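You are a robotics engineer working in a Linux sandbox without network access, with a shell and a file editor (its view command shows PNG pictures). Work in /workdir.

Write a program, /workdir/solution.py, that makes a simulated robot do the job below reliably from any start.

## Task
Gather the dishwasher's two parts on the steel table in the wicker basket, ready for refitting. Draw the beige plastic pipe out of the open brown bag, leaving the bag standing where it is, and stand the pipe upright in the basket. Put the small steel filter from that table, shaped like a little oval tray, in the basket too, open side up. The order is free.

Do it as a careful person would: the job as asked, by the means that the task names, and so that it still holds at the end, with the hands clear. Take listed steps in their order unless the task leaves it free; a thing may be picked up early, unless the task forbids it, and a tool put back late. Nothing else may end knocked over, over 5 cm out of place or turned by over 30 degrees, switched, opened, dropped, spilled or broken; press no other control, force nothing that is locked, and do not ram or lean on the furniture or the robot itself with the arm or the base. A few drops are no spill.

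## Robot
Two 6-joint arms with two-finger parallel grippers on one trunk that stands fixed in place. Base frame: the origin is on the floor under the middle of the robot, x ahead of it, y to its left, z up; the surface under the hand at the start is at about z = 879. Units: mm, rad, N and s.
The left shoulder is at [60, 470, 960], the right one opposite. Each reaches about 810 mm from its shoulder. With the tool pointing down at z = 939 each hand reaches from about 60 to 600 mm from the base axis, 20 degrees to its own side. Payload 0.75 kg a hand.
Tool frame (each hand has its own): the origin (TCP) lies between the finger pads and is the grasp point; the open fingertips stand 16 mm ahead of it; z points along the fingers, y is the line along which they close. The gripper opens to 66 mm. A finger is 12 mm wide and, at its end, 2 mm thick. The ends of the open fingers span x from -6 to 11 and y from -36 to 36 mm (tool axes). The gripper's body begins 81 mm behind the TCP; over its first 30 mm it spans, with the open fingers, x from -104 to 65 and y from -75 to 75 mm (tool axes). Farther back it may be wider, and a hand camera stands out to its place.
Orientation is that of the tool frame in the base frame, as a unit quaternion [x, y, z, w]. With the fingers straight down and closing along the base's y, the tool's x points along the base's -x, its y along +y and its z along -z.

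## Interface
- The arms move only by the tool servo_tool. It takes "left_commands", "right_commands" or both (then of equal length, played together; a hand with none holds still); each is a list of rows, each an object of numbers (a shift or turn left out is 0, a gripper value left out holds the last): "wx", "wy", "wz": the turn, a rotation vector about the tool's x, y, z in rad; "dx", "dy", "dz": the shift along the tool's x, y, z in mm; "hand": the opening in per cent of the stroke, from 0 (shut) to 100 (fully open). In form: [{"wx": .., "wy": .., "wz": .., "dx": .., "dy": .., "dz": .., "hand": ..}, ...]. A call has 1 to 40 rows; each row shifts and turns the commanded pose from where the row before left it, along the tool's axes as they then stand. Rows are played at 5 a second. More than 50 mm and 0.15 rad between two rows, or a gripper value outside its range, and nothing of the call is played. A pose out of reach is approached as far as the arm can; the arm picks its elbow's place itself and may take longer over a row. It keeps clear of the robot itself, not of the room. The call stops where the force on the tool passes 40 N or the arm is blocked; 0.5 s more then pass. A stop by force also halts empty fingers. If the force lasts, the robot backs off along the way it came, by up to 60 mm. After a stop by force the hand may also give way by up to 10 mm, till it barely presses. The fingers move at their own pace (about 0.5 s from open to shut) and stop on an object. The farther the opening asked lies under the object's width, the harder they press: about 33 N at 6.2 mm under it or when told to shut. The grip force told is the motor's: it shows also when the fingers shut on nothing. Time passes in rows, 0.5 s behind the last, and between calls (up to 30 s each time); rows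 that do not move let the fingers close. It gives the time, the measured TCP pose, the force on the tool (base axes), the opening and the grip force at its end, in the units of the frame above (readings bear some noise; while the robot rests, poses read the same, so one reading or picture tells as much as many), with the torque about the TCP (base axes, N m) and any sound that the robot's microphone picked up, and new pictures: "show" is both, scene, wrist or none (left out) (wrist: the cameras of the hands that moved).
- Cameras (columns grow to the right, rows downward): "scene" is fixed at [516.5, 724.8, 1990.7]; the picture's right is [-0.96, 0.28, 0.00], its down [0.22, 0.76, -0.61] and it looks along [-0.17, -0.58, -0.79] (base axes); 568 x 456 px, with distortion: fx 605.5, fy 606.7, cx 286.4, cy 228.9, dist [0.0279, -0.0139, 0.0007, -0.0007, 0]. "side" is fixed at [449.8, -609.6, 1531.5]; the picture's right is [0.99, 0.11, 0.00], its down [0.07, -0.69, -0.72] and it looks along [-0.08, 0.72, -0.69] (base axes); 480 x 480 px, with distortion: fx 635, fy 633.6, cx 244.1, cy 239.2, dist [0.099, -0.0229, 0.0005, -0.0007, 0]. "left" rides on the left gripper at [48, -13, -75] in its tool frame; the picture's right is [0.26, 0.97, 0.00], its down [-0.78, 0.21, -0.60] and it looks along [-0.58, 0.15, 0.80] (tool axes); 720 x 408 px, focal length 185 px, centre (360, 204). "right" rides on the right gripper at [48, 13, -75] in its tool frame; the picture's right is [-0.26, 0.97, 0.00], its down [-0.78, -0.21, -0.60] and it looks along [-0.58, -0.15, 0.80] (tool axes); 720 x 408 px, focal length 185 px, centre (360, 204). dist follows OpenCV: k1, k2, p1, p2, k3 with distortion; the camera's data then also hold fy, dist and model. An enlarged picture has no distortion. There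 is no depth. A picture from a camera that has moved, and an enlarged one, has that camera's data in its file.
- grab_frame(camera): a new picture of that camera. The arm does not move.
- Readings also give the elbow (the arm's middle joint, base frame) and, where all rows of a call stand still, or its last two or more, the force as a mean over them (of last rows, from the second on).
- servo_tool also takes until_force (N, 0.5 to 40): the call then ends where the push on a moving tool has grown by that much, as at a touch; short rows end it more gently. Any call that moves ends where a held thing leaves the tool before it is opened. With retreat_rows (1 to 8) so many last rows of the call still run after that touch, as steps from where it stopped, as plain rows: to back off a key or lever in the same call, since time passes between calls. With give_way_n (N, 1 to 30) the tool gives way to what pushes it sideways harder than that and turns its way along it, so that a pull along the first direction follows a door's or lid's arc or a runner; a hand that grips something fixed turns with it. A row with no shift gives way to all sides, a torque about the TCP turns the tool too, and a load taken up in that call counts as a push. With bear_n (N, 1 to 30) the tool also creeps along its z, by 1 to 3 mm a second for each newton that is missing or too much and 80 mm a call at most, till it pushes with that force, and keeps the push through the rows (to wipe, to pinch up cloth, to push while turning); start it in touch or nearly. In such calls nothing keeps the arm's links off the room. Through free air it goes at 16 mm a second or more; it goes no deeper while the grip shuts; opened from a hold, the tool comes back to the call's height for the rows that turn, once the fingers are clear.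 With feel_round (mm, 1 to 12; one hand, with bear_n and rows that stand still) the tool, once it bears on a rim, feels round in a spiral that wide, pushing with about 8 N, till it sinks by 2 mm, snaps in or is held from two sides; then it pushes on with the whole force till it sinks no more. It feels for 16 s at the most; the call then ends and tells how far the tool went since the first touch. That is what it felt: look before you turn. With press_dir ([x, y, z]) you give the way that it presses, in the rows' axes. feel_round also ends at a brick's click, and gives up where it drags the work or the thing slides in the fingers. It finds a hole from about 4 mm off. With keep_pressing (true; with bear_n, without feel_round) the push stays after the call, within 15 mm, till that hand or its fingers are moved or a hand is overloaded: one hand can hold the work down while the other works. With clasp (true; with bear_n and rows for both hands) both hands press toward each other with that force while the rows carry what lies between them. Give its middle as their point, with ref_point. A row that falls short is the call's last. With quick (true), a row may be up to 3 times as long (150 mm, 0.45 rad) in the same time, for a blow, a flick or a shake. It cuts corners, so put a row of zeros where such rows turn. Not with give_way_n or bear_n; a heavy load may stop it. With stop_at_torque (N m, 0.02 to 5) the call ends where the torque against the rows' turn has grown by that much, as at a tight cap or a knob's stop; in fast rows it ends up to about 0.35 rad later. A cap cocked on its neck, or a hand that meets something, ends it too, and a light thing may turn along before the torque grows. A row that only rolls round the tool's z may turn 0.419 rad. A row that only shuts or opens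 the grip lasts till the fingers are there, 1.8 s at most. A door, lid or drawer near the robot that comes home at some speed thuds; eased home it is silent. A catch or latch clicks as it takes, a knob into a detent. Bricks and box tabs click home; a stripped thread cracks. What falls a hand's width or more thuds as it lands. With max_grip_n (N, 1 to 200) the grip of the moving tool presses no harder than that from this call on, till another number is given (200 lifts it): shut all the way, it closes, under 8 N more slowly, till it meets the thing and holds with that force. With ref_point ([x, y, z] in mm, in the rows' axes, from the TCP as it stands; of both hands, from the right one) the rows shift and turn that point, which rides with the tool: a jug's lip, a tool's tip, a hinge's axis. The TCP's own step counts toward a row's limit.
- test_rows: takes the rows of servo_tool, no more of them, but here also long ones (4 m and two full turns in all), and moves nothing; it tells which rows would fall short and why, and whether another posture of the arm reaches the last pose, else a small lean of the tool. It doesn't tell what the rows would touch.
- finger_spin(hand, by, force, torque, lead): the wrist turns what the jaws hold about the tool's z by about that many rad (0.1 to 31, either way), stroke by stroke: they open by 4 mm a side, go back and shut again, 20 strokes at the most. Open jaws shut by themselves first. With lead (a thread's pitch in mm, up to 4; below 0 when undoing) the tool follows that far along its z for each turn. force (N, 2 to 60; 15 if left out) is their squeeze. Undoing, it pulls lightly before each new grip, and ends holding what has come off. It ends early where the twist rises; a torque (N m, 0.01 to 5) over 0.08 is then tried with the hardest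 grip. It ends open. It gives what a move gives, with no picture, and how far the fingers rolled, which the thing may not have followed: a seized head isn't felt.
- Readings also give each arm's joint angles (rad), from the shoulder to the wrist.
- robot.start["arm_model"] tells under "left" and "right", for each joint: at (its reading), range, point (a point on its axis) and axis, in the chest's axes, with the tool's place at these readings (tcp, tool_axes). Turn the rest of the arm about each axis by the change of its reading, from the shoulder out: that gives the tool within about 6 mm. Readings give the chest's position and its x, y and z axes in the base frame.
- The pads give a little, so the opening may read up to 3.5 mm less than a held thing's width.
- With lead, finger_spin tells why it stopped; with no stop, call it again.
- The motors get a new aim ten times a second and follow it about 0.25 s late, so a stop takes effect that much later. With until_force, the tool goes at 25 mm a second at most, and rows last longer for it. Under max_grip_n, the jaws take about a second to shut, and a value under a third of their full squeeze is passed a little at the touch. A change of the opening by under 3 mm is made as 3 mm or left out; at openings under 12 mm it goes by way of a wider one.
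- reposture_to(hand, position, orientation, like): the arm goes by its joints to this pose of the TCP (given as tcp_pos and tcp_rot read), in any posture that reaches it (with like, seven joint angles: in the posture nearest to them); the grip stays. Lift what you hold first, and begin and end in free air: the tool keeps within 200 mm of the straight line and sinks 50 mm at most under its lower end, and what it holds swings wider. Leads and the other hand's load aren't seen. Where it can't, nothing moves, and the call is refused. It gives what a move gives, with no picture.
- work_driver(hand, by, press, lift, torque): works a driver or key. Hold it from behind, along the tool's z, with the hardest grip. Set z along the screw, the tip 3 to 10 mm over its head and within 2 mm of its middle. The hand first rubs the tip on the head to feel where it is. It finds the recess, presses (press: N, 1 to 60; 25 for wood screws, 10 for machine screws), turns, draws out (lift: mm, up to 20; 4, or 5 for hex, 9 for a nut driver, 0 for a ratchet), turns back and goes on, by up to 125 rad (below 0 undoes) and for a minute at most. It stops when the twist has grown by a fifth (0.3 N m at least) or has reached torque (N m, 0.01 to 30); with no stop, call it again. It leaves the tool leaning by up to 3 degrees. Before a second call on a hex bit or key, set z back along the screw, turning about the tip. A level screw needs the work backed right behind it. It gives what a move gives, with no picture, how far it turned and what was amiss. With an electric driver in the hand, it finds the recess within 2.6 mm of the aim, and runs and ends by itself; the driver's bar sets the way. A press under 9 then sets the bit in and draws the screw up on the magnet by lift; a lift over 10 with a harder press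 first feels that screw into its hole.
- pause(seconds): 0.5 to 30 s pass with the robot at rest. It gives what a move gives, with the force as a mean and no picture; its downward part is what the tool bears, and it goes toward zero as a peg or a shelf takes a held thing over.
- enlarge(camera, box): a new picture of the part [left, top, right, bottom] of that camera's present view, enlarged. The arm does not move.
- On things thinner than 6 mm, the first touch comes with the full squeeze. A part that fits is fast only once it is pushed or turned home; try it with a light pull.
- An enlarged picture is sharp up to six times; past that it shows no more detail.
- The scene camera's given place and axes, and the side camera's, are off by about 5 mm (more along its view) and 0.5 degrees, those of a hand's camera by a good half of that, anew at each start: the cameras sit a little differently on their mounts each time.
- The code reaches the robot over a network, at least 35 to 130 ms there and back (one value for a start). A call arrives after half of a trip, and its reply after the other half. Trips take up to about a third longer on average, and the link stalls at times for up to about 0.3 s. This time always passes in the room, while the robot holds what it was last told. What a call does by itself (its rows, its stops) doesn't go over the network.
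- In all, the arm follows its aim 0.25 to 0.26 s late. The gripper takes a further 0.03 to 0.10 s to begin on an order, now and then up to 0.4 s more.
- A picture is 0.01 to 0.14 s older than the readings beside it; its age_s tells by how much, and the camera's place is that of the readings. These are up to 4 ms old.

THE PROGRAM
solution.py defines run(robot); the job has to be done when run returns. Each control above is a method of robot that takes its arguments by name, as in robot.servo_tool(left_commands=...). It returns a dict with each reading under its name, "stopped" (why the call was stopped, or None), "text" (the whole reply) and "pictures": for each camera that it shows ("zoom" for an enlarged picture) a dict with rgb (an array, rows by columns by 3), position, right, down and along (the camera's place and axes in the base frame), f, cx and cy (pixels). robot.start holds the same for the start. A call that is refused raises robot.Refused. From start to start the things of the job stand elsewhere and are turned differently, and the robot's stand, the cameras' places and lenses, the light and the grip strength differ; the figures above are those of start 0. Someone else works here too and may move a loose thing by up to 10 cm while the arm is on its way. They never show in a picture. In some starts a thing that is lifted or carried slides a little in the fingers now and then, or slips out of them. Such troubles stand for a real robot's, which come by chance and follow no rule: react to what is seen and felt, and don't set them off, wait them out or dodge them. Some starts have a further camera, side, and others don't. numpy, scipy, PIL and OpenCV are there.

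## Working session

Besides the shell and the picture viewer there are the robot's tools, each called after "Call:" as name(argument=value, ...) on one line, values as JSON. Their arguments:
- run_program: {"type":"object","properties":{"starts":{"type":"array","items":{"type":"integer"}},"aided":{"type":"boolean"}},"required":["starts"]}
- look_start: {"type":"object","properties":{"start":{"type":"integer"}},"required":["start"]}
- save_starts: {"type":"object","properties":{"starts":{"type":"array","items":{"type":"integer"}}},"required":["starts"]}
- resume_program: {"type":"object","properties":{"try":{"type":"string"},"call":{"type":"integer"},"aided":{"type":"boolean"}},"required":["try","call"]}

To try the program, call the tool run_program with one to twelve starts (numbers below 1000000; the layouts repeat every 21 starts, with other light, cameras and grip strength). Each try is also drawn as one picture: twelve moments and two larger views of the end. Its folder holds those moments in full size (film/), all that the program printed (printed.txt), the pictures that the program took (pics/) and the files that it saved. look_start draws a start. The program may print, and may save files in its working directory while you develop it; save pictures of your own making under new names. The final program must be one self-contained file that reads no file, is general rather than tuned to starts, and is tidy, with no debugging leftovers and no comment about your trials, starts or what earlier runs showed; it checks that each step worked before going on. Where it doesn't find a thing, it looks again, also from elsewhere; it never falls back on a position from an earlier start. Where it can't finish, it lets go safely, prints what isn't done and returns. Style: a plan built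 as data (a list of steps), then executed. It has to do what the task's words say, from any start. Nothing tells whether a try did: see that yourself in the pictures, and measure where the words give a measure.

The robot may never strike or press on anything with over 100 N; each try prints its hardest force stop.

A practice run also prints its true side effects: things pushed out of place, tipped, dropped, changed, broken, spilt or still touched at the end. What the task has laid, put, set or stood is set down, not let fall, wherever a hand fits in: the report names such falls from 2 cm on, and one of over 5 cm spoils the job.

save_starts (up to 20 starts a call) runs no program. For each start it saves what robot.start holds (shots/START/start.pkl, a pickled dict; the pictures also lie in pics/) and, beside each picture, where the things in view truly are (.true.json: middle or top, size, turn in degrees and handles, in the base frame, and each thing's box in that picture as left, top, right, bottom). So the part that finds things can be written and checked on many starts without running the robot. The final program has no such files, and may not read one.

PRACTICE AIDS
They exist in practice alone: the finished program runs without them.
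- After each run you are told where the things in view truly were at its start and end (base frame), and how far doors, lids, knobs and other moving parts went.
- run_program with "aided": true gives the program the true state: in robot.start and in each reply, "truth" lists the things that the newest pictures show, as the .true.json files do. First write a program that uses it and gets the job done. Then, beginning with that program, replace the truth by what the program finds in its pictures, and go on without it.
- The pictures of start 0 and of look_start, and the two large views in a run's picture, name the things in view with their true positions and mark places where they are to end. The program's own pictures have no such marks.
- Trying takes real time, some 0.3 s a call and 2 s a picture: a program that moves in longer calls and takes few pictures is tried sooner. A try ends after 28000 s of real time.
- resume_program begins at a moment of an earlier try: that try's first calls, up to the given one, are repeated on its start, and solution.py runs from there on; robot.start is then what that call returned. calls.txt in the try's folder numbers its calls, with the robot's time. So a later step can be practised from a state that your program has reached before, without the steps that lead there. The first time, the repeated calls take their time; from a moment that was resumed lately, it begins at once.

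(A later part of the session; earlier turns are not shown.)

Call:
run_program(starts=[1,2,3,4,5,6,7,8,9,10], aided=true)

```text
start 1: the program ran to its end; ended at 139 s after 75 calls; force stops 0; side effects: none; picture: runs/015_start1/film.png
truly, at the start (base frame, mm): dishwasher overflow pipe middle [441.0, -150.0, 968.0], turned 180.0 degrees; bread basket middle [477.0, 26.0, 911.0], turned -2.0 degrees; dishwasher filter middle [434.0, 189.0, 895.0], turned 164.0 degrees; bag of sugar middle [441.0, -150.0, 948.0], turned 180.0 degrees; long steel pan middle [550.0, 368.0, 929.0], turned -180.0 degrees
truly, at the end (base frame, mm): dishwasher overflow pipe middle [403.0, -15.0, 969.0], turned -139.0 degrees; bread basket middle [477.0, 26.0, 911.0], turned -2.0 degrees; dishwasher filter middle [493.0, 29.0, 899.0], turned 169.0 degrees; fork middle [500.0, 638.0, 884.0], turned 180.0 degrees; soup spoon middle [500.0, 588.0, 884.0], turned -180.0 degrees; wash rack middle [625.0, -614.0, 921.0], turned -90.0 degrees; fork middle [500.0, 538.0, 884.0], turned 180.0 degrees; soup spoon middle [500.0, 488.0, 884.0], turned -180.0 degrees; hood washer spray arm middle [625.0, -614.0, 808.0], turned to 0.0 degrees (shut 0.0, open 360.0); hood washer power switch middle [311.0, -464.0, 728.0], turned to -0.0 degrees (shut 0.0, open 50.0); bag of sugar middle [441.0, -150.0, 948.0], turned -180.0 degrees
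truly, parts that move: spoon drawer slides from 0 (shut) to 384 (open) mm: 0 at the start, 0 to 0 on the way, 0 at the end; hood washer spray arm turns from 0 (shut) to 360 (open) degrees: 0 at the start, 0 to 0 on the way, 0 at the end; hood washer power switch turns from 0 (shut) to 50 (open) degrees: -0 at the start, -0 to -0 on the way, -0 at the end; ramekin drawer slides from 0 (shut) to 384 (open) mm: 0 at the start, 0 to 0 on the way, 0 at the end
reach for the filter: the filter is not where it was
Done: the filter lies in the basket, open side up
Done: the pipe stands upright in the basket

start 2: the program ran to its end; ended at 126 s after 66 calls; force stops 0; side effects: none; picture: runs/015_start2/film.png
truly, at the start (base frame, mm): dishwasher overflow pipe middle [656.0, -100.0, 968.0], turned 180.0 degrees; bread basket middle [599.0, 80.0, 911.0], turned -158.0 degrees; dishwasher filter middle [674.0, 256.0, 895.0], turned -15.0 degrees; long steel pan middle [550.0, 418.0, 929.0], turned -180.0 degrees; hood washer start button middle [321.0, -804.0, 740.0], slid to -0.0 (shut 0.0, open 5.0)
truly, at the end (base frame, mm): dishwasher overflow pipe middle [547.0, 27.0, 969.0], turned -170.0 degrees; bread basket middle [599.0, 80.0, 911.0], turned -158.0 degrees; dishwasher filter middle [614.0, 84.0, 899.0], turned -22.0 degrees; fork middle [500.0, 688.0, 884.0], turned 180.0 degrees; soup spoon middle [500.0, 638.0, 884.0], turned -180.0 degrees; wash rack middle [625.0, -564.0, 921.0], turned -90.0 degrees; fork middle [500.0, 588.0, 884.0], turned 180.0 degrees; soup spoon middle [500.0, 538.0, 884.0], turned -180.0 degrees; hood washer spray arm middle [625.0, -564.0, 808.0], turned to 0.0 degrees (shut 0.0, open 360.0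); hood washer power switch middle [311.0, -414.0, 728.0], turned to -0.0 degrees (shut 0.0, open 50.0); hood washer start button middle [321.0, -804.0, 740.0], slid to -0.0 (shut 0.0, open 5.0); long steel pan middle [550.0, 418.0, 929.0], turned -180.0 degrees
truly, parts that move: hood washer start button slides from 0 (shut) to 5 (open) mm: -0 at the start, -0 to -0 on the way, -0 at the end; spoon drawer slides from 0 (shut) to 384 (open) mm: 0 at the start, 0 to 0 on the way, 0 at the end; hood washer power switch turns from 0 (shut) to 50 (open) degrees: -0 at the start, -0 to -0 on the way, -0 at the end; hood washer spray arm turns from 0 (shut) to 360 (open) degrees: 0 at the start, 0 to 0 on the way, 0 at the end; ramekin drawer slides from 0 (shut) to 384 (open) mm: 0 at the start, 0 to 0 on the way, 0 at the end
Done: the filter lies in the basket, open side up
Done: the pipe stands upright in the basket

start 3: the program ran to its end; ended at 149 s after 80 calls; force stops 0; side effects: none; picture: runs/015_start3/film.png
truly, at the start (base frame, mm): dishwasher overflow pipe middle [595.0, -100.0, 968.0], turned 180.0 degrees; bread basket middle [568.0, 59.0, 911.0], turned -9.0 degrees; dishwasher filter middle [530.0, 206.0, 895.0], turned 4.0 degrees; wash rack middle [575.0, -564.0, 921.0], turned -90.0 degrees; long steel pan middle [500.0, 418.0, 929.0], turned 180.0 degrees; hood washer spray arm middle [575.0, -564.0, 808.0], turned to 0.0 degrees (shut 0.0, open 360.0); hood washer start button middle [271.0, -804.0, 740.0], slid to -0.0 (shut 0.0, open 5.0); spoon drawer middle [460.0, 48.0, 758.0], slid to 0.0 (shut 0.0, open 384.0); bag of sugar middle [595.0, -100.0, 948.0], turned 180.0 degrees
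truly, at the end (base frame, mm): dishwasher overflow pipe middle [495.0, 40.0, 969.0], turned -156.0 degrees; bread basket middle [568.0, 59.0, 911.0], turned -9.0 degrees; dishwasher filter middle [585.0, 49.0, 899.0], turned -61.0 degrees; wash rack middle [575.0, -564.0, 921.0], turned -90.0 degrees; fork middle [450.0, 588.0, 884.0], turned 180.0 degrees; soup spoon middle [450.0, 538.0, 884.0], turned 180.0 degrees; hood washer spray arm middle [575.0, -564.0, 808.0], turned to 0.0 degrees (shut 0.0, open 360.0); long steel pan middle [500.0, 418.0, 929.0], turned 180.0 degrees; hood washer power switch middle [261.0, -414.0, 728.0], turned to -0.0 degrees (shut 0.0, open 50.0); ramekin drawer middle [460.0, 488.0, 758.0], slid to 0.0 (shut 0.0, open 384.0); hood washer start button middle [271.0, -804.0, 740.0], slid to -0.0 (shut 0.0, open 5.0)
truly, parts that move: hood washer spray arm turns from 0 (shut) to 360 (open) degrees: 0 at the start, 0 to 0 on the way, 0 at the end; hood washer start button slides from 0 (shut) to 5 (open) mm: -0 at the start, -0 to -0 on the way, -0 at the end; spoon drawer slides from 0 (shut) to 384 (open) mm: 0 at the start, 0 to 0 on the way, 0 at the end; ramekin drawer slides from 0 (shut) to 384 (open) mm: 0 at the start, 0 to 0 on the way, 0 at the end; hood washer power switch turns from 0 (shut) to 50 (open) degrees: -0 at the start, -0 to -0 on the way, -0 at the end
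reach for the filter: the filter is not where it was
Done: the filter lies in the basket, open side up
Done: the pipe stands upright in the basket

start 4: the program ran to its end; ended at 149 s after 80 calls; force stops 5, the hardest at 40 N; side effects: none; picture: runs/015_start4/film.png
truly, at the start (base frame, mm): dishwasher overflow pipe middle [520.0, -104.0, 968.0], turned 180.0 degrees; bread basket middle [577.0, 61.0, 911.0], turned 14.0 degrees; dishwasher filter middle [491.0, 276.0, 895.0], turned -128.0 degrees; wash rack middle [575.0, -514.0, 921.0], turned -90.0 degrees; long steel pan middle [500.0, 468.0, 929.0], turned -180.0 degrees; hood washer spray arm middle [575.0, -514.0, 808.0], turned to 0.0 degrees (shut 0.0, open 360.0); bag of sugar middle [520.0, -104.0, 948.0], turned 180.0 degrees; spoon drawer middle [460.0, 98.0, 758.0], slid to 0.0 (shut 0.0, open 384.0); hood washer start button middle [271.0, -754.0, 740.0], slid to -0.0 (shut 0.0, open 5.0)
truly, at the end (base frame, mm): dishwasher overflow pipe middle [518.0, 17.0, 969.0], turned -154.0 degrees; bread basket middle [577.0, 61.0, 911.0], turned 14.0 degrees; dishwasher filter middle [600.0, 64.0, 899.0], turned 142.0 degrees; fork middle [450.0, 638.0, 884.0], turned 180.0 degrees; soup spoon middle [450.0, 588.0, 884.0], turned -180.0 degrees; wash rack middle [575.0, -514.0, 921.0], turned -90.0 degrees; long steel pan middle [500.0, 469.0, 929.0], turned 180.0 degrees; hood washer spray arm middle [575.0, -514.0, 808.0], turned to 0.0 degrees (shut 0.0, open 360.0); hood washer start button middle [271.0, -754.0, 740.0], slid to -0.0 (shut 0.0, open 5.0); hood washer power switch middle [261.0, -364.0, 728.0], turned to -0.0 degrees (shut 0.0, open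 50.0)
truly, parts that move: hood washer spray arm turns from 0 (shut) to 360 (open) degrees: 0 at the start, 0 to 0 on the way, 0 at the end; spoon drawer slides from 0 (shut) to 384 (open) mm: 0 at the start, 0 to 0 on the way, 0 at the end; hood washer start button slides from 0 (shut) to 5 (open) mm: -0 at the start, -0 to -0 on the way, -0 at the end; ramekin drawer slides from 0 (shut) to 384 (open) mm: 0 at the start, 0 to 0 on the way, 0 at the end; hood washer power switch turns from 0 (shut) to 50 (open) degrees: -0 at the start, -0 to -0 on the way, -0 at the end
reach for the filter: the filter is not where it was
Done: the filter lies in the basket, open side up
Done: the pipe stands upright in the basket

start 5: the program ran to its end; ended at 137 s after 69 calls; force stops 0; side effects: none; picture: runs/015_start5/film.png
truly, at the start (base frame, mm): dishwasher overflow pipe middle [460.0, -150.0, 968.0], turned 180.0 degrees; bread basket middle [563.0, 113.0, 911.0], turned -166.0 degrees; dishwasher filter middle [339.0, 187.0, 895.0], turned -21.0 degrees; bag of sugar middle [460.0, -150.0, 948.0], turned 180.0 degrees; long steel pan middle [500.0, 368.0, 929.0], turned 180.0 degrees; soup spoon middle [450.0, 488.0, 884.0], turned 180.0 degrees; spoon drawer middle [460.0, -2.0, 758.0], slid to 0.0 (shut 0.0, open 384.0)
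truly, at the end (base frame, mm): dishwasher overflow pipe middle [512.0, 74.0, 969.0], turned -131.0 degrees; bread basket middle [563.0, 113.0, 911.0], turned -166.0 degrees; dishwasher filter middle [605.0, 120.0, 899.0], turned -40.0 degrees; fork middle [450.0, 638.0, 884.0], turned 180.0 degrees; soup spoon middle [450.0, 588.0, 884.0], turned 180.0 degrees; wash rack middle [575.0, -614.0, 921.0], turned -90.0 degrees; fork middle [450.0, 538.0, 884.0], turned 180.0 degrees; soup spoon middle [450.0, 488.0, 884.0], turned 180.0 degrees; hood washer spray arm middle [575.0, -614.0, 808.0], turned to 0.0 degrees (shut 0.0, open 360.0); hood washer power switch middle [261.0, -464.0, 728.0], turned to -0.0 degrees (shut 0.0, open 50.0); long steel pan middle [500.0, 368.0, 929.0], turned 180.0 degrees
truly, parts that move: spoon drawer slides from 0 (shut) to 384 (open) mm: 0 at the start, 0 to 0 on the way, 0 at the end; ramekin drawer slides from 0 (shut) to 384 (open) mm: 0 at the start, 0 to 0 on the way, 0 at the end; hood washer spray arm turns from 0 (shut) to 360 (open) degrees: 0 at the start, 0 to 0 on the way, 0 at the end; hood washer power switch turns from 0 (shut) to 50 (open) degrees: -0 at the start, -0 to -0 on the way, -0 at the end
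Done: the filter lies in the basket, open side up
Done: the pipe stands upright in the basket

start 6: the program ran to its end; ended at 132 s after 70 calls; force stops 1, the hardest at 40 N; side effects: none; picture: runs/015_start6/film.png
truly, at the start (base frame, mm): dishwasher overflow pipe middle [570.0, -149.0, 968.0], turned 180.0 degrees; bread basket middle [585.0, -4.0, 911.0], turned 171.0 degrees; dishwasher filter middle [564.0, 184.0, 895.0], turned -140.0 degrees; hood washer start button middle [321.0, -754.0, 740.0], slid to -0.0 (shut 0.0, open 5.0); bag of sugar middle [570.0, -149.0, 948.0], turned 180.0 degrees
truly, at the end (base frame, mm): dishwasher overflow pipe middle [525.0, 31.0, 969.0], turned -139.0 degrees; bread basket middle [585.0, -4.0, 911.0], turned 171.0 degrees; dishwasher filter middle [611.0, -9.0, 899.0], turned -153.0 degrees; wash rack middle [625.0, -514.0, 921.0], turned -90.0 degrees; hood washer spray arm middle [625.0, -514.0, 808.0], turned to 0.0 degrees (shut 0.0, open 360.0); long steel pan middle [550.0, 468.0, 929.0], turned 180.0 degrees; hood washer start button middle [321.0, -754.0, 740.0], slid to -0.0 (shut 0.0, open 5.0); hood washer power switch middle [311.0, -364.0, 728.0], turned to -0.0 degrees (shut 0.0, open 50.0); ramekin drawer middle [510.0, 538.0, 758.0], slid to 0.0 (shut 0.0, open 384.0)
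truly, parts that move: hood washer start button slides from 0 (shut) to 5 (open) mm: -0 at the start, -0 to -0 on the way, -0 at the end; spoon drawer slides from 0 (shut) to 384 (open) mm: 0 at the start, 0 to 0 on the way, 0 at the end; ramekin drawer slides from 0 (shut) to 384 (open) mm: 0 at the start, 0 to 0 on the way, 0 at the end; hood washer spray arm turns from 0 (shut) to 360 (open) degrees: 0 at the start, 0 to 0 on the way, 0 at the end; hood washer power switch turns from 0 (shut) to 50 (open) degrees: -0 at the start, -0 to -0 on the way, -0 at the end
Done: the filter lies in the basket, open side up
Done: the pipe stands upright in the basket

start 7: the program ran to its end; ended at 131 s after 71 calls; force stops 2, the hardest at 40 N; side effects: none; picture: runs/015_start7/film.png
truly, at the start (base frame, mm): dishwasher overflow pipe middle [696.0, -100.0, 968.0], turned 180.0 degrees; bread basket middle [651.0, 57.0, 911.0], turned -165.0 degrees; dishwasher filter middle [549.0, 251.0, 895.0], turned -27.0 degrees; wash rack middle [575.0, -564.0, 921.0], turned -90.0 degrees; long steel pan middle [500.0, 418.0, 929.0], turned -180.0 degrees; hood washer spray arm middle [575.0, -564.0, 808.0], turned to 0.0 degrees (shut 0.0, open 360.0); spoon drawer middle [460.0, 48.0, 758.0], slid to 0.0 (shut 0.0, open 384.0)
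truly, at the end (base frame, mm): dishwasher overflow pipe middle [594.0, 4.0, 969.0], turned -178.0 degrees; bread basket middle [651.0, 57.0, 911.0], turned -165.0 degrees; dishwasher filter middle [658.0, 56.0, 899.0], turned -39.0 degrees; soup spoon middle [450.0, 638.0, 884.0], turned -180.0 degrees; wash rack middle [575.0, -564.0, 921.0], turned -90.0 degrees; fork middle [450.0, 588.0, 884.0], turned 180.0 degrees; soup spoon middle [450.0, 538.0, 884.0], turned -180.0 degrees; hood washer spray arm middle [575.0, -564.0, 808.0], turned to 0.0 degrees (shut 0.0, open 360.0); long steel pan middle [500.0, 418.0, 929.0], turned -180.0 degrees; hood washer power switch middle [261.0, -414.0, 728.0], turned to -0.0 degrees (shut 0.0, open 50.0); ramekin drawer middle [460.0, 488.0, 758.0], slid to 0.0 (shut 0.0, open 384.0)
truly, parts that move: hood washer spray arm turns from 0 (shut) to 360 (open) degrees: 0 at the start, 0 to 0 on the way, 0 at the end; spoon drawer slides from 0 (shut) to 384 (open) mm: 0 at the start, 0 to 0 on the way, 0 at the end; ramekin drawer slides from 0 (shut) to 384 (open) mm: 0 at the start, 0 to 0 on the way, 0 at the end; hood washer power switch turns from 0 (shut) to 50 (open) degrees: -0 at the start, -0 to -0 on the way, -0 at the end; hood washer start button slides from 0 (shut) to 5 (open) mm: -0 at the start, -0 to -0 on the way, -0 at the end
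Done: the filter lies in the basket, open side up
Done: the pipe stands upright in the basket

start 8: the program ran to its end; ended at 132 s after 68 calls; force stops 0; side effects: none; picture: runs/015_start8/film.png
truly, at the start (base frame, mm): dishwasher overflow pipe middle [467.0, -100.0, 968.0], turned 180.0 degrees; bread basket middle [507.0, 45.0, 911.0], turned -178.0 degrees; dishwasher filter middle [542.0, 244.0, 895.0], turned -34.0 degrees; bag of sugar middle [467.0, -100.0, 948.0], turned 180.0 degrees; long steel pan middle [550.0, 418.0, 929.0], turned 180.0 degrees
truly, at the end (base frame, mm): dishwasher overflow pipe middle [441.0, 8.0, 969.0], turned -153.0 degrees; bread basket middle [507.0, 45.0, 911.0], turned -178.0 degrees; dishwasher filter middle [524.0, 41.0, 899.0], turned -55.0 degrees; fork middle [500.0, 588.0, 884.0], turned 180.0 degrees; wash rack middle [625.0, -564.0, 921.0], turned -90.0 degrees; soup spoon middle [500.0, 538.0, 884.0], turned 180.0 degrees; hood washer spray arm middle [625.0, -564.0, 808.0], turned to 0.0 degrees (shut 0.0, open 360.0); long steel pan middle [550.0, 418.0, 929.0], turned 180.0 degrees
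truly, parts that move: spoon drawer slides from 0 (shut) to 384 (open) mm: 0 at the start, 0 to 0 on the way, 0 at the end; hood washer power switch turns from 0 (shut) to 50 (open) degrees: -0 at the start, -0 to -0 on the way, -0 at the end; hood washer spray arm turns from 0 (shut) to 360 (open) degrees: 0 at the start, 0 to 0 on the way, 0 at the end; hood washer start button slides from 0 (shut) to 5 (open) mm: -0 at the start, -0 to -0 on the way, -0 at the end; ramekin drawer slides from 0 (shut) to 384 (open) mm: 0 at the start, 0 to 0 on the way, 0 at the end
Done: the filter lies in the basket, open side up
Done: the pipe stands upright in the basket

start 9: the program ran to its end; ended at 207 s after 121 calls; force stops 0; side effects: dw pipe tipped; picture: runs/015_start9/film.png
truly, at the start (base frame, mm): dishwasher overflow pipe middle [570.0, -88.0, 968.0], turned 180.0 degrees; bread basket middle [554.0, 69.0, 911.0], turned -18.0 degrees; dishwasher filter middle [472.0, 289.0, 895.0], turned -33.0 degrees; wash rack middle [625.0, -514.0, 921.0], turned -90.0 degrees; hood washer spray arm middle [625.0, -514.0, 808.0], turned to 0.0 degrees (shut 0.0, open 360.0); bag of sugar middle [570.0, -88.0, 948.0], turned 180.0 degrees
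truly, at the end (base frame, mm): dishwasher overflow pipe middle [615.0, 75.0, 935.0], turned 146.0 degrees; bread basket middle [553.0, 73.0, 911.0], turned -16.0 degrees; dishwasher filter middle [506.0, 47.0, 899.0], turned -17.0 degrees; soup spoon middle [500.0, 588.0, 884.0], turned -180.0 degrees; wash rack middle [625.0, -514.0, 921.0], turned -90.0 degrees; hood washer spray arm middle [625.0, -514.0, 808.0], turned to 0.0 degrees (shut 0.0, open 360.0); long steel pan middle [550.0, 468.0, 929.0], turned -180.0 degrees; hood washer power switch middle [311.0, -364.0, 728.0], turned to -0.0 degrees (shut 0.0, open 50.0); ramekin drawer middle [510.0, 538.0, 758.0], slid to 0.0 (shut 0.0, open 384.0)
truly, parts that move: hood washer spray arm turns from 0 (shut) to 360 (open) degrees: 0 at the start, 0 to 0 on the way, 0 at the end; spoon drawer slides from 0 (shut) to 384 (open) mm: 0 at the start, 0 to 0 on the way, 0 at the end; ramekin drawer slides from 0 (shut) to 384 (open) mm: 0 at the start, 0 to 0 on the way, 0 at the end; hood washer power switch turns from 0 (shut) to 50 (open) degrees: -0 at the start, -0 to -0 on the way, -0 at the end; hood washer start button slides from 0 (shut) to 5 (open) mm: -0 at the start, -0 to -0 on the way, -0 at the end
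reach for the filter: the filter is not where it was
Done: the filter lies in the basket, open side up
carry the pipe over the basket: the basket is not where it was
carry the pipe over the basket: the basket is not where it was
carry the pipe over the basket: the basket is not where it was
carry the pipe over the basket: the basket is not where it was
carry the pipe over the basket: the basket is not where it was
stand the pipe: the pipe is not seen standing
NOT DONE: the pipe stands upright in the basket

start 10: the program ran to its end; ended at 126 s after 67 calls; force stops 0; side effects: none; picture: runs/015_start10/film.png
truly, at the start (base frame, mm): dishwasher overflow pipe middle [620.0, -100.0, 968.0], turned 180.0 degrees; bread basket middle [680.0, 88.0, 911.0], turned -140.0 degrees; dishwasher filter middle [461.0, 225.0, 895.0], turned 156.0 degrees; wash rack middle [575.0, -564.0, 921.0], turned -90.0 degrees; long steel pan middle [500.0, 418.0, 929.0], turned 180.0 degrees; hood washer spray arm middle [575.0, -564.0, 808.0], turned to 0.0 degrees (shut 0.0, open 360.0); spoon drawer middle [460.0, 48.0, 758.0], slid to 0.0 (shut 0.0, open 384.0); soup spoon middle [450.0, 538.0, 884.0], turned 180.0 degrees
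truly, at the end (base frame, mm): dishwasher overflow pipe middle [595.0, 59.0, 969.0], turned -162.0 degrees; bread basket middle [680.0, 88.0, 911.0], turned -140.0 degrees; dishwasher filter middle [677.0, 85.0, 899.0], turned 129.0 degrees; fork middle [450.0, 588.0, 884.0], turned 180.0 degrees; wash rack middle [575.0, -564.0, 921.0], turned -90.0 degrees; soup spoon middle [450.0, 538.0, 884.0], turned 180.0 degrees; hood washer spray arm middle [575.0, -564.0, 808.0], turned to 0.0 degrees (shut 0.0, open 360.0); long steel pan middle [500.0, 418.0, 929.0], turned 180.0 degrees; hood washer power switch middle [261.0, -414.0, 728.0], turned to -0.0 degrees (shut 0.0, open 50.0); ramekin drawer middle [460.0, 488.0, 758.0], slid to 0.0 (shut 0.0, open 384.0)
truly, parts that move: hood washer spray arm turns from 0 (shut) to 360 (open) degrees: 0 at the start, 0 to 0 on the way, 0 at the end; spoon drawer slides from 0 (shut) to 384 (open) mm: 0 at the start, 0 to 0 on the way, 0 at the end; ramekin drawer slides from 0 (shut) to 384 (open) mm: 0 at the start, 0 to 0 on the way, 0 at the end; hood washer power switch turns from 0 (shut) to 50 (open) degrees: -0 at the start, -0 to -0 on the way, -0 at the end
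Done: the filter lies in the basket, open side up
Done: the pipe stands upright in the basket
```

```bash
cd /workdir && cat runs/015_start9/notes.txt | cut -c1-300 | sed 's/, 0, 879.0//g'
```

```text
== clear the view #1 t0.0
   end left [ 290.  707. 1090.] w 65.9 skew [0. 0. 0.] load None
   end right [ 376. -569. 1090.] w 65.9 skew [0. 0. 0.] load None
   truth ('pipe', [570.0, -88.0, 968.0], 180.0, 0, 882.0) ('basket', [554.0, 69.0, 911.0], -18.0) ('filter', [472.0, 289.0, 895.0], -33.0) ('bag', [570.0, -88.0, 948.0], 180.0)
== find the filter and the basket #6 t10.1
     find basket #[6] match 0.90 share 1.00 trust 0.90 [540.  66. 944.] yaw 162 tilt 0.0 
     find filter #[6] match 0.87 share 1.00 trust 0.87 [460. 286. 911.] yaw 146 tilt 0.0 
     near basket #[6] match 0.90 share 1.00 trust 0.90 [540.  66. 944.] yaw 162 tilt 0.0 moved [ 0.3 -0.1  0. ]
     find bag #[6] match 0.77 share 1.00 trust 0.77 [ 558.  -92. 1017.] yaw -1 tilt 0.0 
   truth ('pipe', [570.0, -88.0, 968.0], 180.0, 0, 882.0) ('basket', [554.0, 69.0, 911.0], -18.0) ('filter', [472.0, 289.0, 895.0], -33.0) ('bag', [570.0, -88.0, 948.0], 180.0)
== reach for the filter #7 t10.1
     near basket #[8] match 0.78 share 0.78 trust 0.69 [547.  74. 943.] yaw 161 tilt 0.0 moved [ 7.   8.5 -0.6]
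     near filter #[8] match 0.71 share 1.00 trust 0.71 [473. 290. 904.] yaw 146 tilt 0.0 moved [12.7  4.7 -7.3]
     find pan #[8] match 0.77 share 0.85 trust 0.71 [549. 471. 975.] yaw 0 tilt 0.0 
     near filter #[10] match 0.85 share 1.00 trust 0.85 [472. 292. 908.] yaw 147 tilt 0.0 moved [-1.4  1.7  4.4]
     track basket #[10] match 0.78 share 0.58 trust 0.60 [549.  75. 945.] yaw 161 tilt 0.0 moved [2.2 1.1 2.1]
     track filter #[13] match 0.05 share 0.84 trust 0.04 [476. 296. 912.] yaw 147 tilt 0.0 moved [3.9 4.  3.7]
>> reach for the filter: the filter is not where it was
   end left [454. 265. 963.] w 33.0 skew [ 0.7 -2.  -0.4] load None
   truth ('pipe', [570.0, -88.0, 968.0], 180.0, 0, 882.0) ('basket', [554.0, 69.0, 911.0], -18.0) ('filter', [504.0, 239.0, 895.0], -33.0) ('bag', [570.0, -88.0, 948.0], 180.0)
== withdraw #14 t23.6
   end left [ 292.  707. 1090.] w 33.0 skew [ 0.7 -2.  -0.4] load None
   truth ('pipe', [570.0, -88.0, 968.0], 180.0, 0, 882.0) ('basket', [554.0, 69.0, 911.0], -18.0) ('filter', [504.0, 239.0, 895.0], -33.0) ('bag', [570.0, -88.0, 948.0], 180.0)
== find the filter and the basket #17 t30.1
     find basket #[17] match 0.90 share 1.00 trust 0.90 [540.  66. 944.] yaw 162 tilt 0.0 
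     find filter #[17] match 0.84 share 1.00 trust 0.84 [492. 235. 911.] yaw 147 tilt 0.0 
     near basket #[17] match 0.90 share 1.00 trust 0.90 [540.  66. 944.] yaw 162 tilt 0.0 moved [ 0.2 -0.   0. ]
   truth ('pipe', [570.0, -88.0, 968.0], 180.0, 0, 882.0) ('basket', [554.0, 69.0, 911.0], -18.0) ('filter', [504.0, 239.0, 895.0], -33.0) ('bag', [570.0, -88.0, 948.0], 180.0)
== reach for the filter #18 t30.1
     near basket #[19] match 0.83 share 0.72 trust 0.71 [548.  75. 944.] yaw 161 tilt 0.0 moved [ 7.9  9.4 -0.3]
     near filter #[19] match 0.80 share 1.00 trust 0.80 [505. 241. 906.] yaw 146 tilt 0.0 moved [12.6  5.5 -4.7]
     find pan #[19] match 0.79 share 0.86 trust 0.73 [548. 471. 978.] yaw -0 tilt 0.0 
     near filter #[21] match 0.86 share 0.86 trust 0.79 [503. 239. 909.] yaw 146 tilt 0.0 moved [-1.3 -1.2  2.5]
     track basket #[21] match 0.83 share 0.43 trust 0.54 [553.  74. 946.] yaw 162 tilt 0.0 moved [ 4.8 -1.4  2.4]
     track filter #[24] match 0.82 share 0.78 trust 0.73 [503. 240. 911.] yaw 146 tilt 0.0 moved [-0.5  0.9  1.9]
     track filter #[26] match 0.78 share 0.73 trust 0.67 [503. 241. 911.] yaw 148 tilt 0.0 moved [0.  0.8 0.4]
   end left [520. 266. 935.] w 33.0 skew [ 0.3 -1.9  0.1] load None
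   truth ('pipe', [570.0, -88.0, 968.0], 180.0, 0, 882.0) ('basket', [554.0, 69.0, 911.0], -18.0) ('filter', [504.0, 239.0, 895.0], -33.0) ('bag', [570.0, -88.0, 948.0], 180.0)
== pinch the filter and lift it #27 t45.8
   end left [ 520.  267. 1029.] w 2.3 skew [ 0.3 -1.9  0.1] load (array([  0.3, -32. ,  -2.4]), 'tilt 0.6')
   truth ('pipe', [570.0, -88.0, 968.0], 180.0, 0, 882.0) ('basket', [554.0, 69.0, 911.0], -18.0) ('filter', [506.0, 240.0, 1013.0], -32.0, 8, 992.0) ('bag', [570.0, -88.0, 948.0], 180.0)
== carry the filter over the basket #30 t53.5
     track basket #[31] match 0.79 share 0.22 trust 0.38 [553.  73. 940.] yaw 161 tilt 0.0 moved [-0.3 -1.  -6.3]
     track basket #[34] match 0.84 share 0.20 trust 0.37 [552.  72. 941.] yaw 161 tilt 0.0 moved [-0.  -0.4  1. ]
   end left [520. 102. 983.] w 2.3 skew [ 0.3 -1.9  0.1] load (array([  0.3, -32. ,  -2.4]), 'tilt 2.0')
   truth ('pipe', [570.0, -88.0, 968.0], 180.0, 0, 882.0) ('basket', [554.0, 69.0, 911.0], -18.0) ('filter', [514.0, 69.0, 968.0], -14.0, 7, 947.0) ('bag', [570.0, -88.0, 948.0], 180.0)
== set the filter down #35 t60.8
     track basket #[40] match 0.70 share 0.39 trust 0.44 [556.  71. 941.] yaw 161 tilt 0.0 moved [ 3.2 -1.2 -0.1]
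     near filter #[40] match 0.92 share 0.81 trust 0.83 [515.  72. 914.] yaw 164 tilt 0.0 moved [1.6 1.3 1.5]
     track filter #[40] match 0.92 share 0.81 trust 0.83 [514.  72. 914.] yaw 164 tilt 0.8 moved [-0.1 -0.1  0.3]
   end left [ 291.  706. 1090.] w 20.4 skew [ 0.3 -1.9  0.1] load None
   truth ('pipe', [570.0, -88.0, 968.0], 180.0, 0, 882.0) ('basket', [554.0, 69.0, 911.0], -18.0) ('filter', [514.0, 69.0, 899.0], -15.0, 0, 883.0) ('bag', [570.0, -88.0, 948.0], 180.0)
>> Done: the filter lies in the basket, open side up
== find the pipe and the basket #45 t82.1
     find basket #[45] match 0.90 share 1.00 trust 0.90 [541.  66. 944.] yaw 162 tilt 0.0 
     track filter #[45] match 0.87 share 1.00 trust 0.87 [501.  66. 917.] yaw 166 tilt 0.8 moved [ 1.3 -0.4  0. ]
     find bag #[45] match 0.77 share 1.00 trust 0.77 [ 558.  -92. 1017.] yaw -4 tilt 0.0 
   truth ('pipe', [570.0, -88.0, 968.0], 180.0, 0, 882.0) ('basket', [554.0, 69.0, 911.0], -18.0) ('filter', [514.0, 69.0, 899.0], -15.0, 0, 883.0) ('bag', [570.0, -88.0, 948.0], 180.0)
== reach for the pipe #46 t82.1
     near pipe #[50] match 0.77 share 1.00 trust 0.77 [ 561.  -64. 1065.] yaw 13 tilt 0.0 moved [ 2.9 28.  10.6]
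     near basket #[50] match 0.47 share 0.44 trust 0.31 [547.  79. 943.] yaw 162 tilt 0.0 moved [ 6.2 13.8 -0.6]
     track bag #[50] match 0.52 share 1.00 trust 0.52 [ 566.  -64. 1024.] yaw -6 tilt 0.0 moved [ 4.8 -0.4 -4. ]
     track pipe #[52] match 0.80 share 1.00 trust 0.80 [ 557.  -63. 1064.] yaw 13 tilt 0.0 moved [-4.4  0.6 -0.6]
     track pipe #[54] match 0.74 share 1.00 trust 0.74 [ 556.  -62. 1064.] yaw 12 tilt 0.0 moved [-1.   1.1 -0.2]
   end right [ 534.  -62. 1068.] w 65.9 skew [ 1.   3.4 -4.2] load None
   truth ('pipe', [570.0, -88.0, 968.0], 180.0, 0, 882.0) ('basket', [554.0, 69.0, 911.0], -18.0) ('filter', [514.0, 69.0, 899.0], -15.0, 0, 883.0) ('bag', [570.0, -88.0, 948.0], 180.0)
== draw the pipe out #55 t99.1
     track pipe #[56] match 0.83 share 1.00 trust 0.83 [ 556.  -62. 1063.] yaw 12 tilt 0.0 moved [ 0.2  0.2 -0.5]
   end right [ 556.  -62. 1205.] w 37.8 skew [ 1.1  3.4 -4.4] load (array([  0.4,  -0.3, -10.3]), 'tilt 0.5')
   truth ('pipe', [566.0, -77.0, 1117.0], -177.0, 2, 1030.0) ('basket', [554.0, 69.0, 911.0], -18.0) ('filter', [514.0, 69.0, 899.0], -15.0, 0, 883.0) ('bag', [570.0, -88.0, 948.0], -180.0)
== carry the pipe over the basket #61 t111.9
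     near pipe #[61] match 1.00 share 0.44 trust 0.66 [ 556.  -58. 1215.] yaw 8 tilt 1.5 moved [-0.2  3.1 -0. ]
     track basket #[61] match 0.23 share 0.22 trust 0.11 [541.  65. 945.] yaw 162 tilt 0.0 moved [ 0.4 -0.9  0.9]
     near pipe #[67] match 0.44 share 0.74 trust 0.38 [ 595.   30. 1141.] yaw 5 tilt 0.3 moved [8.7 8.4 5.4]
     track basket #[67] match 0.27 share 0.18 trust 0.11 [539.  62. 943.] yaw 162 tilt 0.0 moved [-2.  -4.  -0.9]
>> carry the pipe over the basket: the basket is not where it was
   end right [ 588.   19. 1125.] w 38.2 skew [ 1.   4.3 -1.1] load (array([ 0.3, -3.1, -9.9]), 'tilt 0.3')
   truth ('pipe', [592.0, -16.0, 1055.0], -153.0, 18, 964.0) ('basket', [554.0, 69.0, 911.0], -18.0) ('filter', [514.0, 69.0, 899.0], -15.0, 0, 883.0) ('bag', [570.0, -91.0, 948.0], -180.0)
== withdraw #68 t122.6
   end right [ 586.   20. 1149.] w 38.2 skew [ 1.   4.3 -1.1] load (array([ 0.3, -3.1, -9.9]), 'tilt 0.3')
   truth ('pipe', [588.0, -14.0, 1077.0], -151.0, 18, 986.0) ('basket', [554.0, 69.0, 911.0], -18.0) ('filter', [514.0, 69.0, 899.0], -15.0, 0, 883.0) ('bag', [570.0, -91.0, 948.0], -180.0)
== find the pipe and the basket #71 t128.6
     find basket #[71] match 0.88 share 0.95 trust 0.86 [540.  66. 944.] yaw 162 tilt 0.0 
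     track filter #[71] match 0.87 share 1.00 trust 0.87 [500.  66. 917.] yaw 166 tilt 0.8 moved [ 0.6 -0.5  0. ]
   truth ('pipe', [588.0, -14.0, 1079.0], -151.0, 18, 989.0) ('basket', [554.0, 69.0, 911.0], -18.0) ('filter', [514.0, 69.0, 899.0], -15.0, 0, 883.0) ('bag', [570.0, -91.0, 948.0], -180.0)
== carry the pipe over the basket #72 t128.6
     near pipe #[72] match 0.47 share 0.69 trust 0.39 [ 583.   24. 1183.] yaw 32 tilt 0.5 moved [-0.8  1.1 23.8]
     track basket #[72] match 0.31 share 0.16 trust 0.12 [538.  61. 945.] yaw 162 tilt 0.0 moved [-2.3 -5.4  1. ]
     near pipe #[78] match 0.45 share 0.74 trust 0.39 [ 591.   29. 1142.] yaw 21 tilt 0.3 moved [ 5.3  6.4 10.9]
     track basket #[78] match 0.23 share 0.18 trust 0.10 [539.  65. 944.] yaw 162 tilt 0.0 moved [-0.9 -1.  -0.3]
>> carry the pipe over the basket: the basket is not where it was
   end right [ 587.   20. 1121.] w 38.2 skew [ 0.9  4.3 -1.2] load (array([ 0.3, -3.1, -9.9]), 'tilt 0.3')
   truth ('pipe', [591.0, -15.0, 1051.0], -152.0, 17, 960.0) ('basket', [554.0, 69.0, 911.0], -18.0) ('filter', [514.0, 69.0, 899.0], -15.0, 0, 883.0) ('bag', [570.0, -91.0, 948.0], -180.0)
== withdraw #79 t138.3
   end right [ 586.   18. 1153.] w 38.2 skew [ 0.9  4.3 -1.2] load (array([ 0.3, -3.1, -9.9]), 'tilt 0.3')
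   truth ('pipe', [588.0, -15.0, 1094.0], -151.0, 16, 1004.0) ('basket', [554.0, 69.0, 911.0], -18.0) ('filter', [514.0, 69.0, 899.0], -15.0, 0, 883.0) ('bag', [570.0, -91.0, 948.0], -180.0)
== find the pipe and the basket #80 t140.7
     find basket #[80] match 0.89 share 0.96 trust 0.87 [540.  66. 944.] yaw 162 tilt 0.0 
     track filter #[80] match 0.87 share 1.00 trust 0.87 [501.  66. 917.] yaw 166 tilt 0.8 moved [-0.1  0.5  0. ]
   truth ('pipe', [588.0, -15.0, 1094.0], -151.0, 16, 1004.0) ('basket', [554.0, 69.0, 911.0], -18.0) ('filter', [514.0, 69.0, 899.0], -15.0, 0, 883.0) ('bag', [570.0, -91.0, 948.0], -180.0)
== carry the pipe over the basket #81 t140.7
     near pipe #[81] match 0.44 share 0.74 trust 0.38 [ 587.   26. 1180.] yaw 26 tilt 0.2 moved [ 2.3  5.  16.9]
     track basket #[81] match 0.25 share 0.18 trust 0.11 [538.  65. 944.] yaw 162 tilt 0.0 moved [-2.2 -1.1  0.1]
     near pipe #[85] match 0.46 share 0.74 trust 0.40 [ 591.   31. 1139.] yaw 5 tilt 0.6 moved [6.5 8.2 7.7]
     track basket #[85] match 0.27 share 0.18 trust 0.11 [540.  62. 944.] yaw 162 tilt 0.0 moved [ 0.  -3.4 -0. ]
>> carry the pipe over the basket: the basket is not where it was
   end right [ 586.   20. 1122.] w 38.0 skew [ 0.9  4.3 -1.3] load (array([ 0.3, -3.1, -9.9]), 'tilt 0.6')
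   truth ('pipe', [590.0, -14.0, 1051.0], -152.0, 17, 961.0) ('basket', [554.0, 69.0, 911.0], -18.0) ('filter', [514.0, 69.0, 899.0], -15.0, 0, 883.0) ('bag', [570.0, -91.0, 948.0], -180.0)
== withdraw #86 t147.2
   end right [ 587.   20. 1149.] w 38.0 skew [ 0.9  4.3 -1.3] load (array([ 0.3, -3.1, -9.9]), 'tilt 0.2')
   truth ('pipe', [588.0, -13.0, 1077.0], -151.0, 17, 987.0) ('basket', [554.0, 69.0, 911.0], -18.0) ('filter', [514.0, 69.0, 899.0], -15.0, 0, 883.0) ('bag', [570.0, -91.0, 948.0], -180.0)
== find the pipe and the basket #88 t151.6
     find basket #[88] match 0.89 share 0.95 trust 0.87 [540.  65. 944.] yaw 162 tilt 0.0 
     track filter #[88] match 0.87 share 1.00 trust 0.87 [500.  66. 917.] yaw 166 tilt 0.8 moved [-0.3  0.6  0. ]
   truth ('pipe', [589.0, -13.0, 1074.0], -151.0, 18, 984.0) ('basket', [554.0, 69.0, 911.0], -18.0) ('filter', [514.0, 69.0, 899.0], -15.0, 0, 883.0) ('bag', [570.0, -91.0, 948.0], -180.0)
== carry the pipe over the basket #89 t151.6
     near pipe #[89] match 0.50 share 0.70 trust 0.42 [ 589.   29. 1167.] yaw 11 tilt 0.1 moved [4.2 7.1 8.3]
     track basket #[89] match 0.20 share 0.23 trust 0.10 [541.  61. 942.] yaw 162 tilt 0.0 moved [ 0.6 -4.  -1.6]
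     near pipe #[93] match 0.49 share 0.70 trust 0.41 [ 588.   26. 1144.] yaw 22 tilt 0.2 moved [ 3.   5.2 12.9]
     track basket #[93] match 0.30 share 0.18 trust 0.13 [537.  63. 945.] yaw 162 tilt 0.0 moved [-3.5 -2.5  0.7]
>> carry the pipe over the basket: the basket is not where it was
   end right [ 586.   18. 1121.] w 38.0 skew [ 1.   4.3 -1.2] load (array([ 0.3, -3.1, -9.9]), 'tilt 0.2')
   truth ('pipe', [591.0, -16.0, 1049.0], -153.0, 17, 959.0) ('basket', [554.0, 69.0, 911.0], -18.0) ('filter', [514.0, 69.0, 899.0], -15.0, 0, 883.0) ('bag', [570.0, -91.0, 948.0], -180.0)
== withdraw #94 t158.6
   end right [ 585.   20. 1151.] w 38.0 skew [ 1.   4.3 -1.2] load (array([ 0.3, -3.1, -9.9]), 'tilt 0.4')
   truth ('pipe', [587.0, -13.0, 1080.0], -151.0, 17, 989.0) ('basket', [554.0, 69.0, 911.0], -18.0) ('filter', [514.0, 69.0, 899.0], -15.0, 0, 883.0) ('bag', [570.0, -91.0, 948.0], -180.0)
== find the pipe and the basket #96 t163.1
     find basket #[96] match 0.89 share 0.95 trust 0.87 [540.  66. 944.] yaw 162 tilt 0.0 
     track filter #[96] match 0.87 share 1.00 trust 0.87 [501.  66. 917.] yaw 166 tilt 0.8 moved [ 0.5 -0.5  0. ]
   truth ('pipe', [586.0, -13.0, 1084.0], -151.0, 17, 994.0) ('basket', [554.0, 69.0, 911.0], -18.0) ('filter', [514.0, 69.0, 899.0], -15.0, 0, 883.0) ('bag', [570.0, -91.0, 948.0], -180.0)
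== carry the pipe over the basket #97 t163.1
     near pipe #[97] match 0.44 share 0.74 trust 0.38 [ 589.   29. 1176.] yaw 29 tilt 0.2 moved [ 5.6  6.2 15.5]
     track basket #[97] match 0.30 share 0.14 trust 0.12 [539.  63. 944.] yaw 162 tilt 0.0 moved [-0.8 -2.7 -0.4]
     near pipe #[100] match 0.47 share 0.74 trust 0.40 [ 587.   26. 1147.] yaw 28 tilt 0.4 moved [ 3.1  4.9 14.2]
     track basket #[100] match 0.30 share 0.18 trust 0.12 [536.  64. 944.] yaw 162 tilt 0.0 moved [-3.6 -1.2 -0.3]
>> carry the pipe over the basket: the basket is not where it was
   end right [ 586.   19. 1123.] w 38.0 skew [ 0.9  4.3 -1.4] load (array([ 0.3, -3.1, -9.9]), 'tilt 0.4')
   truth ('pipe', [590.0, -15.0, 1053.0], -152.0, 17, 962.0) ('basket', [554.0, 69.0, 911.0], -18.0) ('filter', [514.0, 69.0, 899.0], -15.0, 0, 883.0) ('bag', [570.0, -91.0, 948.0], -180.0)
== withdraw #101 t168.3
   end right [ 587.   18. 1151.] w 38.0 skew [ 0.9  4.3 -1.4] load (array([ 0.3, -3.1, -9.9]), 'tilt 0.4')
   truth ('pipe', [589.0, -15.0, 1085.0], -151.0, 17, 995.0) ('basket', [554.0, 69.0, 911.0], -18.0) ('filter', [514.0, 69.0, 899.0], -15.0, 0, 883.0) ('bag', [570.0, -91.0, 948.0], -180.0)
== find the pipe and the basket #103 t172.5
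     find basket #[103] match 0.89 share 0.96 trust 0.87 [540.  66. 944.] yaw 162 tilt 0.0 
     track filter #[103] match 0.87 share 1.00 trust 0.87 [501.  66. 917.] yaw 166 tilt 0.8 moved [-0.  0.  0.]
   truth ('pipe', [589.0, -15.0, 1085.0], -151.0, 16, 995.0) ('basket', [554.0, 69.0, 911.0], -18.0) ('filter', [514.0, 69.0, 899.0], -15.0, 0, 883.0) ('bag', [570.0, -91.0, 948.0], -180.0)
== carry the pipe over the basket #104 t172.5
     near pipe #[104] match 0.45 share 0.74 trust 0.39 [ 593.   28. 1173.] yaw 11 tilt 0.3 moved [ 7.7  7.4 12.4]
     track basket #[104] match 0.29 share 0.14 trust 0.11 [539.  63. 944.] yaw 162 tilt 0.0 moved [-1.4 -3.1 -0.1]
     near pipe #[108] match 0.46 share 0.74 trust 0.39 [ 590.   27. 1144.] yaw 30 tilt 0.3 moved [ 4.6  5.8 11.3]
     track basket #[108] match 0.25 share 0.17 trust 0.10 [538.  64. 944.] yaw 163 tilt 0.0 moved [-2.3 -1.4  0.4]
   end right [ 587.   20. 1124.] w 38.0 skew [ 0.9  4.3 -1.3] load (array([ 0.3, -3.1, -9.9]), 'tilt 0.2')
   truth ('pipe', [592.0, -14.0, 1052.0], -153.0, 17, 961.0) ('basket', [554.0, 69.0, 911.0], -18.0) ('filter', [514.0, 69.0, 899.0], -15.0, 0, 883.0) ('bag', [570.0, -91.0, 948.0], -180.0)
== stand the pipe #110 t181.7
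     track basket #[116] match 0.34 share 0.59 trust 0.26 [530.  59. 941.] yaw 161 tilt 0.0 moved [-10.3  -6.5  -3.5]
     near pipe #[116] match 0.18 share 1.00 trust 0.18 [ 593.   16. 1053.] yaw -12 tilt 0.0 moved [  9.4  -5.7 -11.6]
     track pipe #[116] match 0.21 share 1.00 trust 0.21 [ 594.   16. 1054.] yaw -12 tilt 4.0 moved [0.8 0.3 1. ]
>> stand the pipe: the pipe is not seen standing
   end right [ 535.  -10. 1085.] w 65.9 skew [ 0.9  3.9 -3.3] load None
   truth ('pipe', [615.0, 75.0, 935.0], 146.0, 66, 878.0) ('basket', [553.0, 73.0, 911.0], -16.0) ('filter', [506.0, 47.0, 899.0], -17.0, 0, 883.0) ('bag', [565.0, -103.0, 948.0], 168.0)
== withdraw #117 t195.4
   end right [ 373. -565. 1094.] w 65.9 skew [ 0.9  3.9 -3.3] load None
   truth ('pipe', [615.0, 75.0, 935.0], 146.0, 66, 878.0) ('basket', [553.0, 73.0, 911.0], -16.0) ('filter', [506.0, 47.0, 899.0], -17.0, 0, 883.0) ('bag', [565.0, -103.0, 948.0], 168.0)
== let go #122 t206.6
   truth ('pipe', [615.0, 75.0, 935.0], 146.0, 66, 878.0) ('basket', [553.0, 73.0, 911.0], -16.0) ('filter', [506.0, 47.0, 899.0], -17.0, 0, 883.0) ('bag', [565.0, -103.0, 948.0], 168.0)
== withdraw #122 t206.6
   truth ('pipe', [615.0, 75.0, 935.0], 146.0, 66, 878.0) ('basket', [553.0, 73.0, 911.0], -16.0) ('filter', [506.0, 47.0, 899.0], -17.0, 0, 883.0) ('bag', [565.0, -103.0, 948.0], 168.0)
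>> NOT DONE: the pipe stands upright in the basket
```

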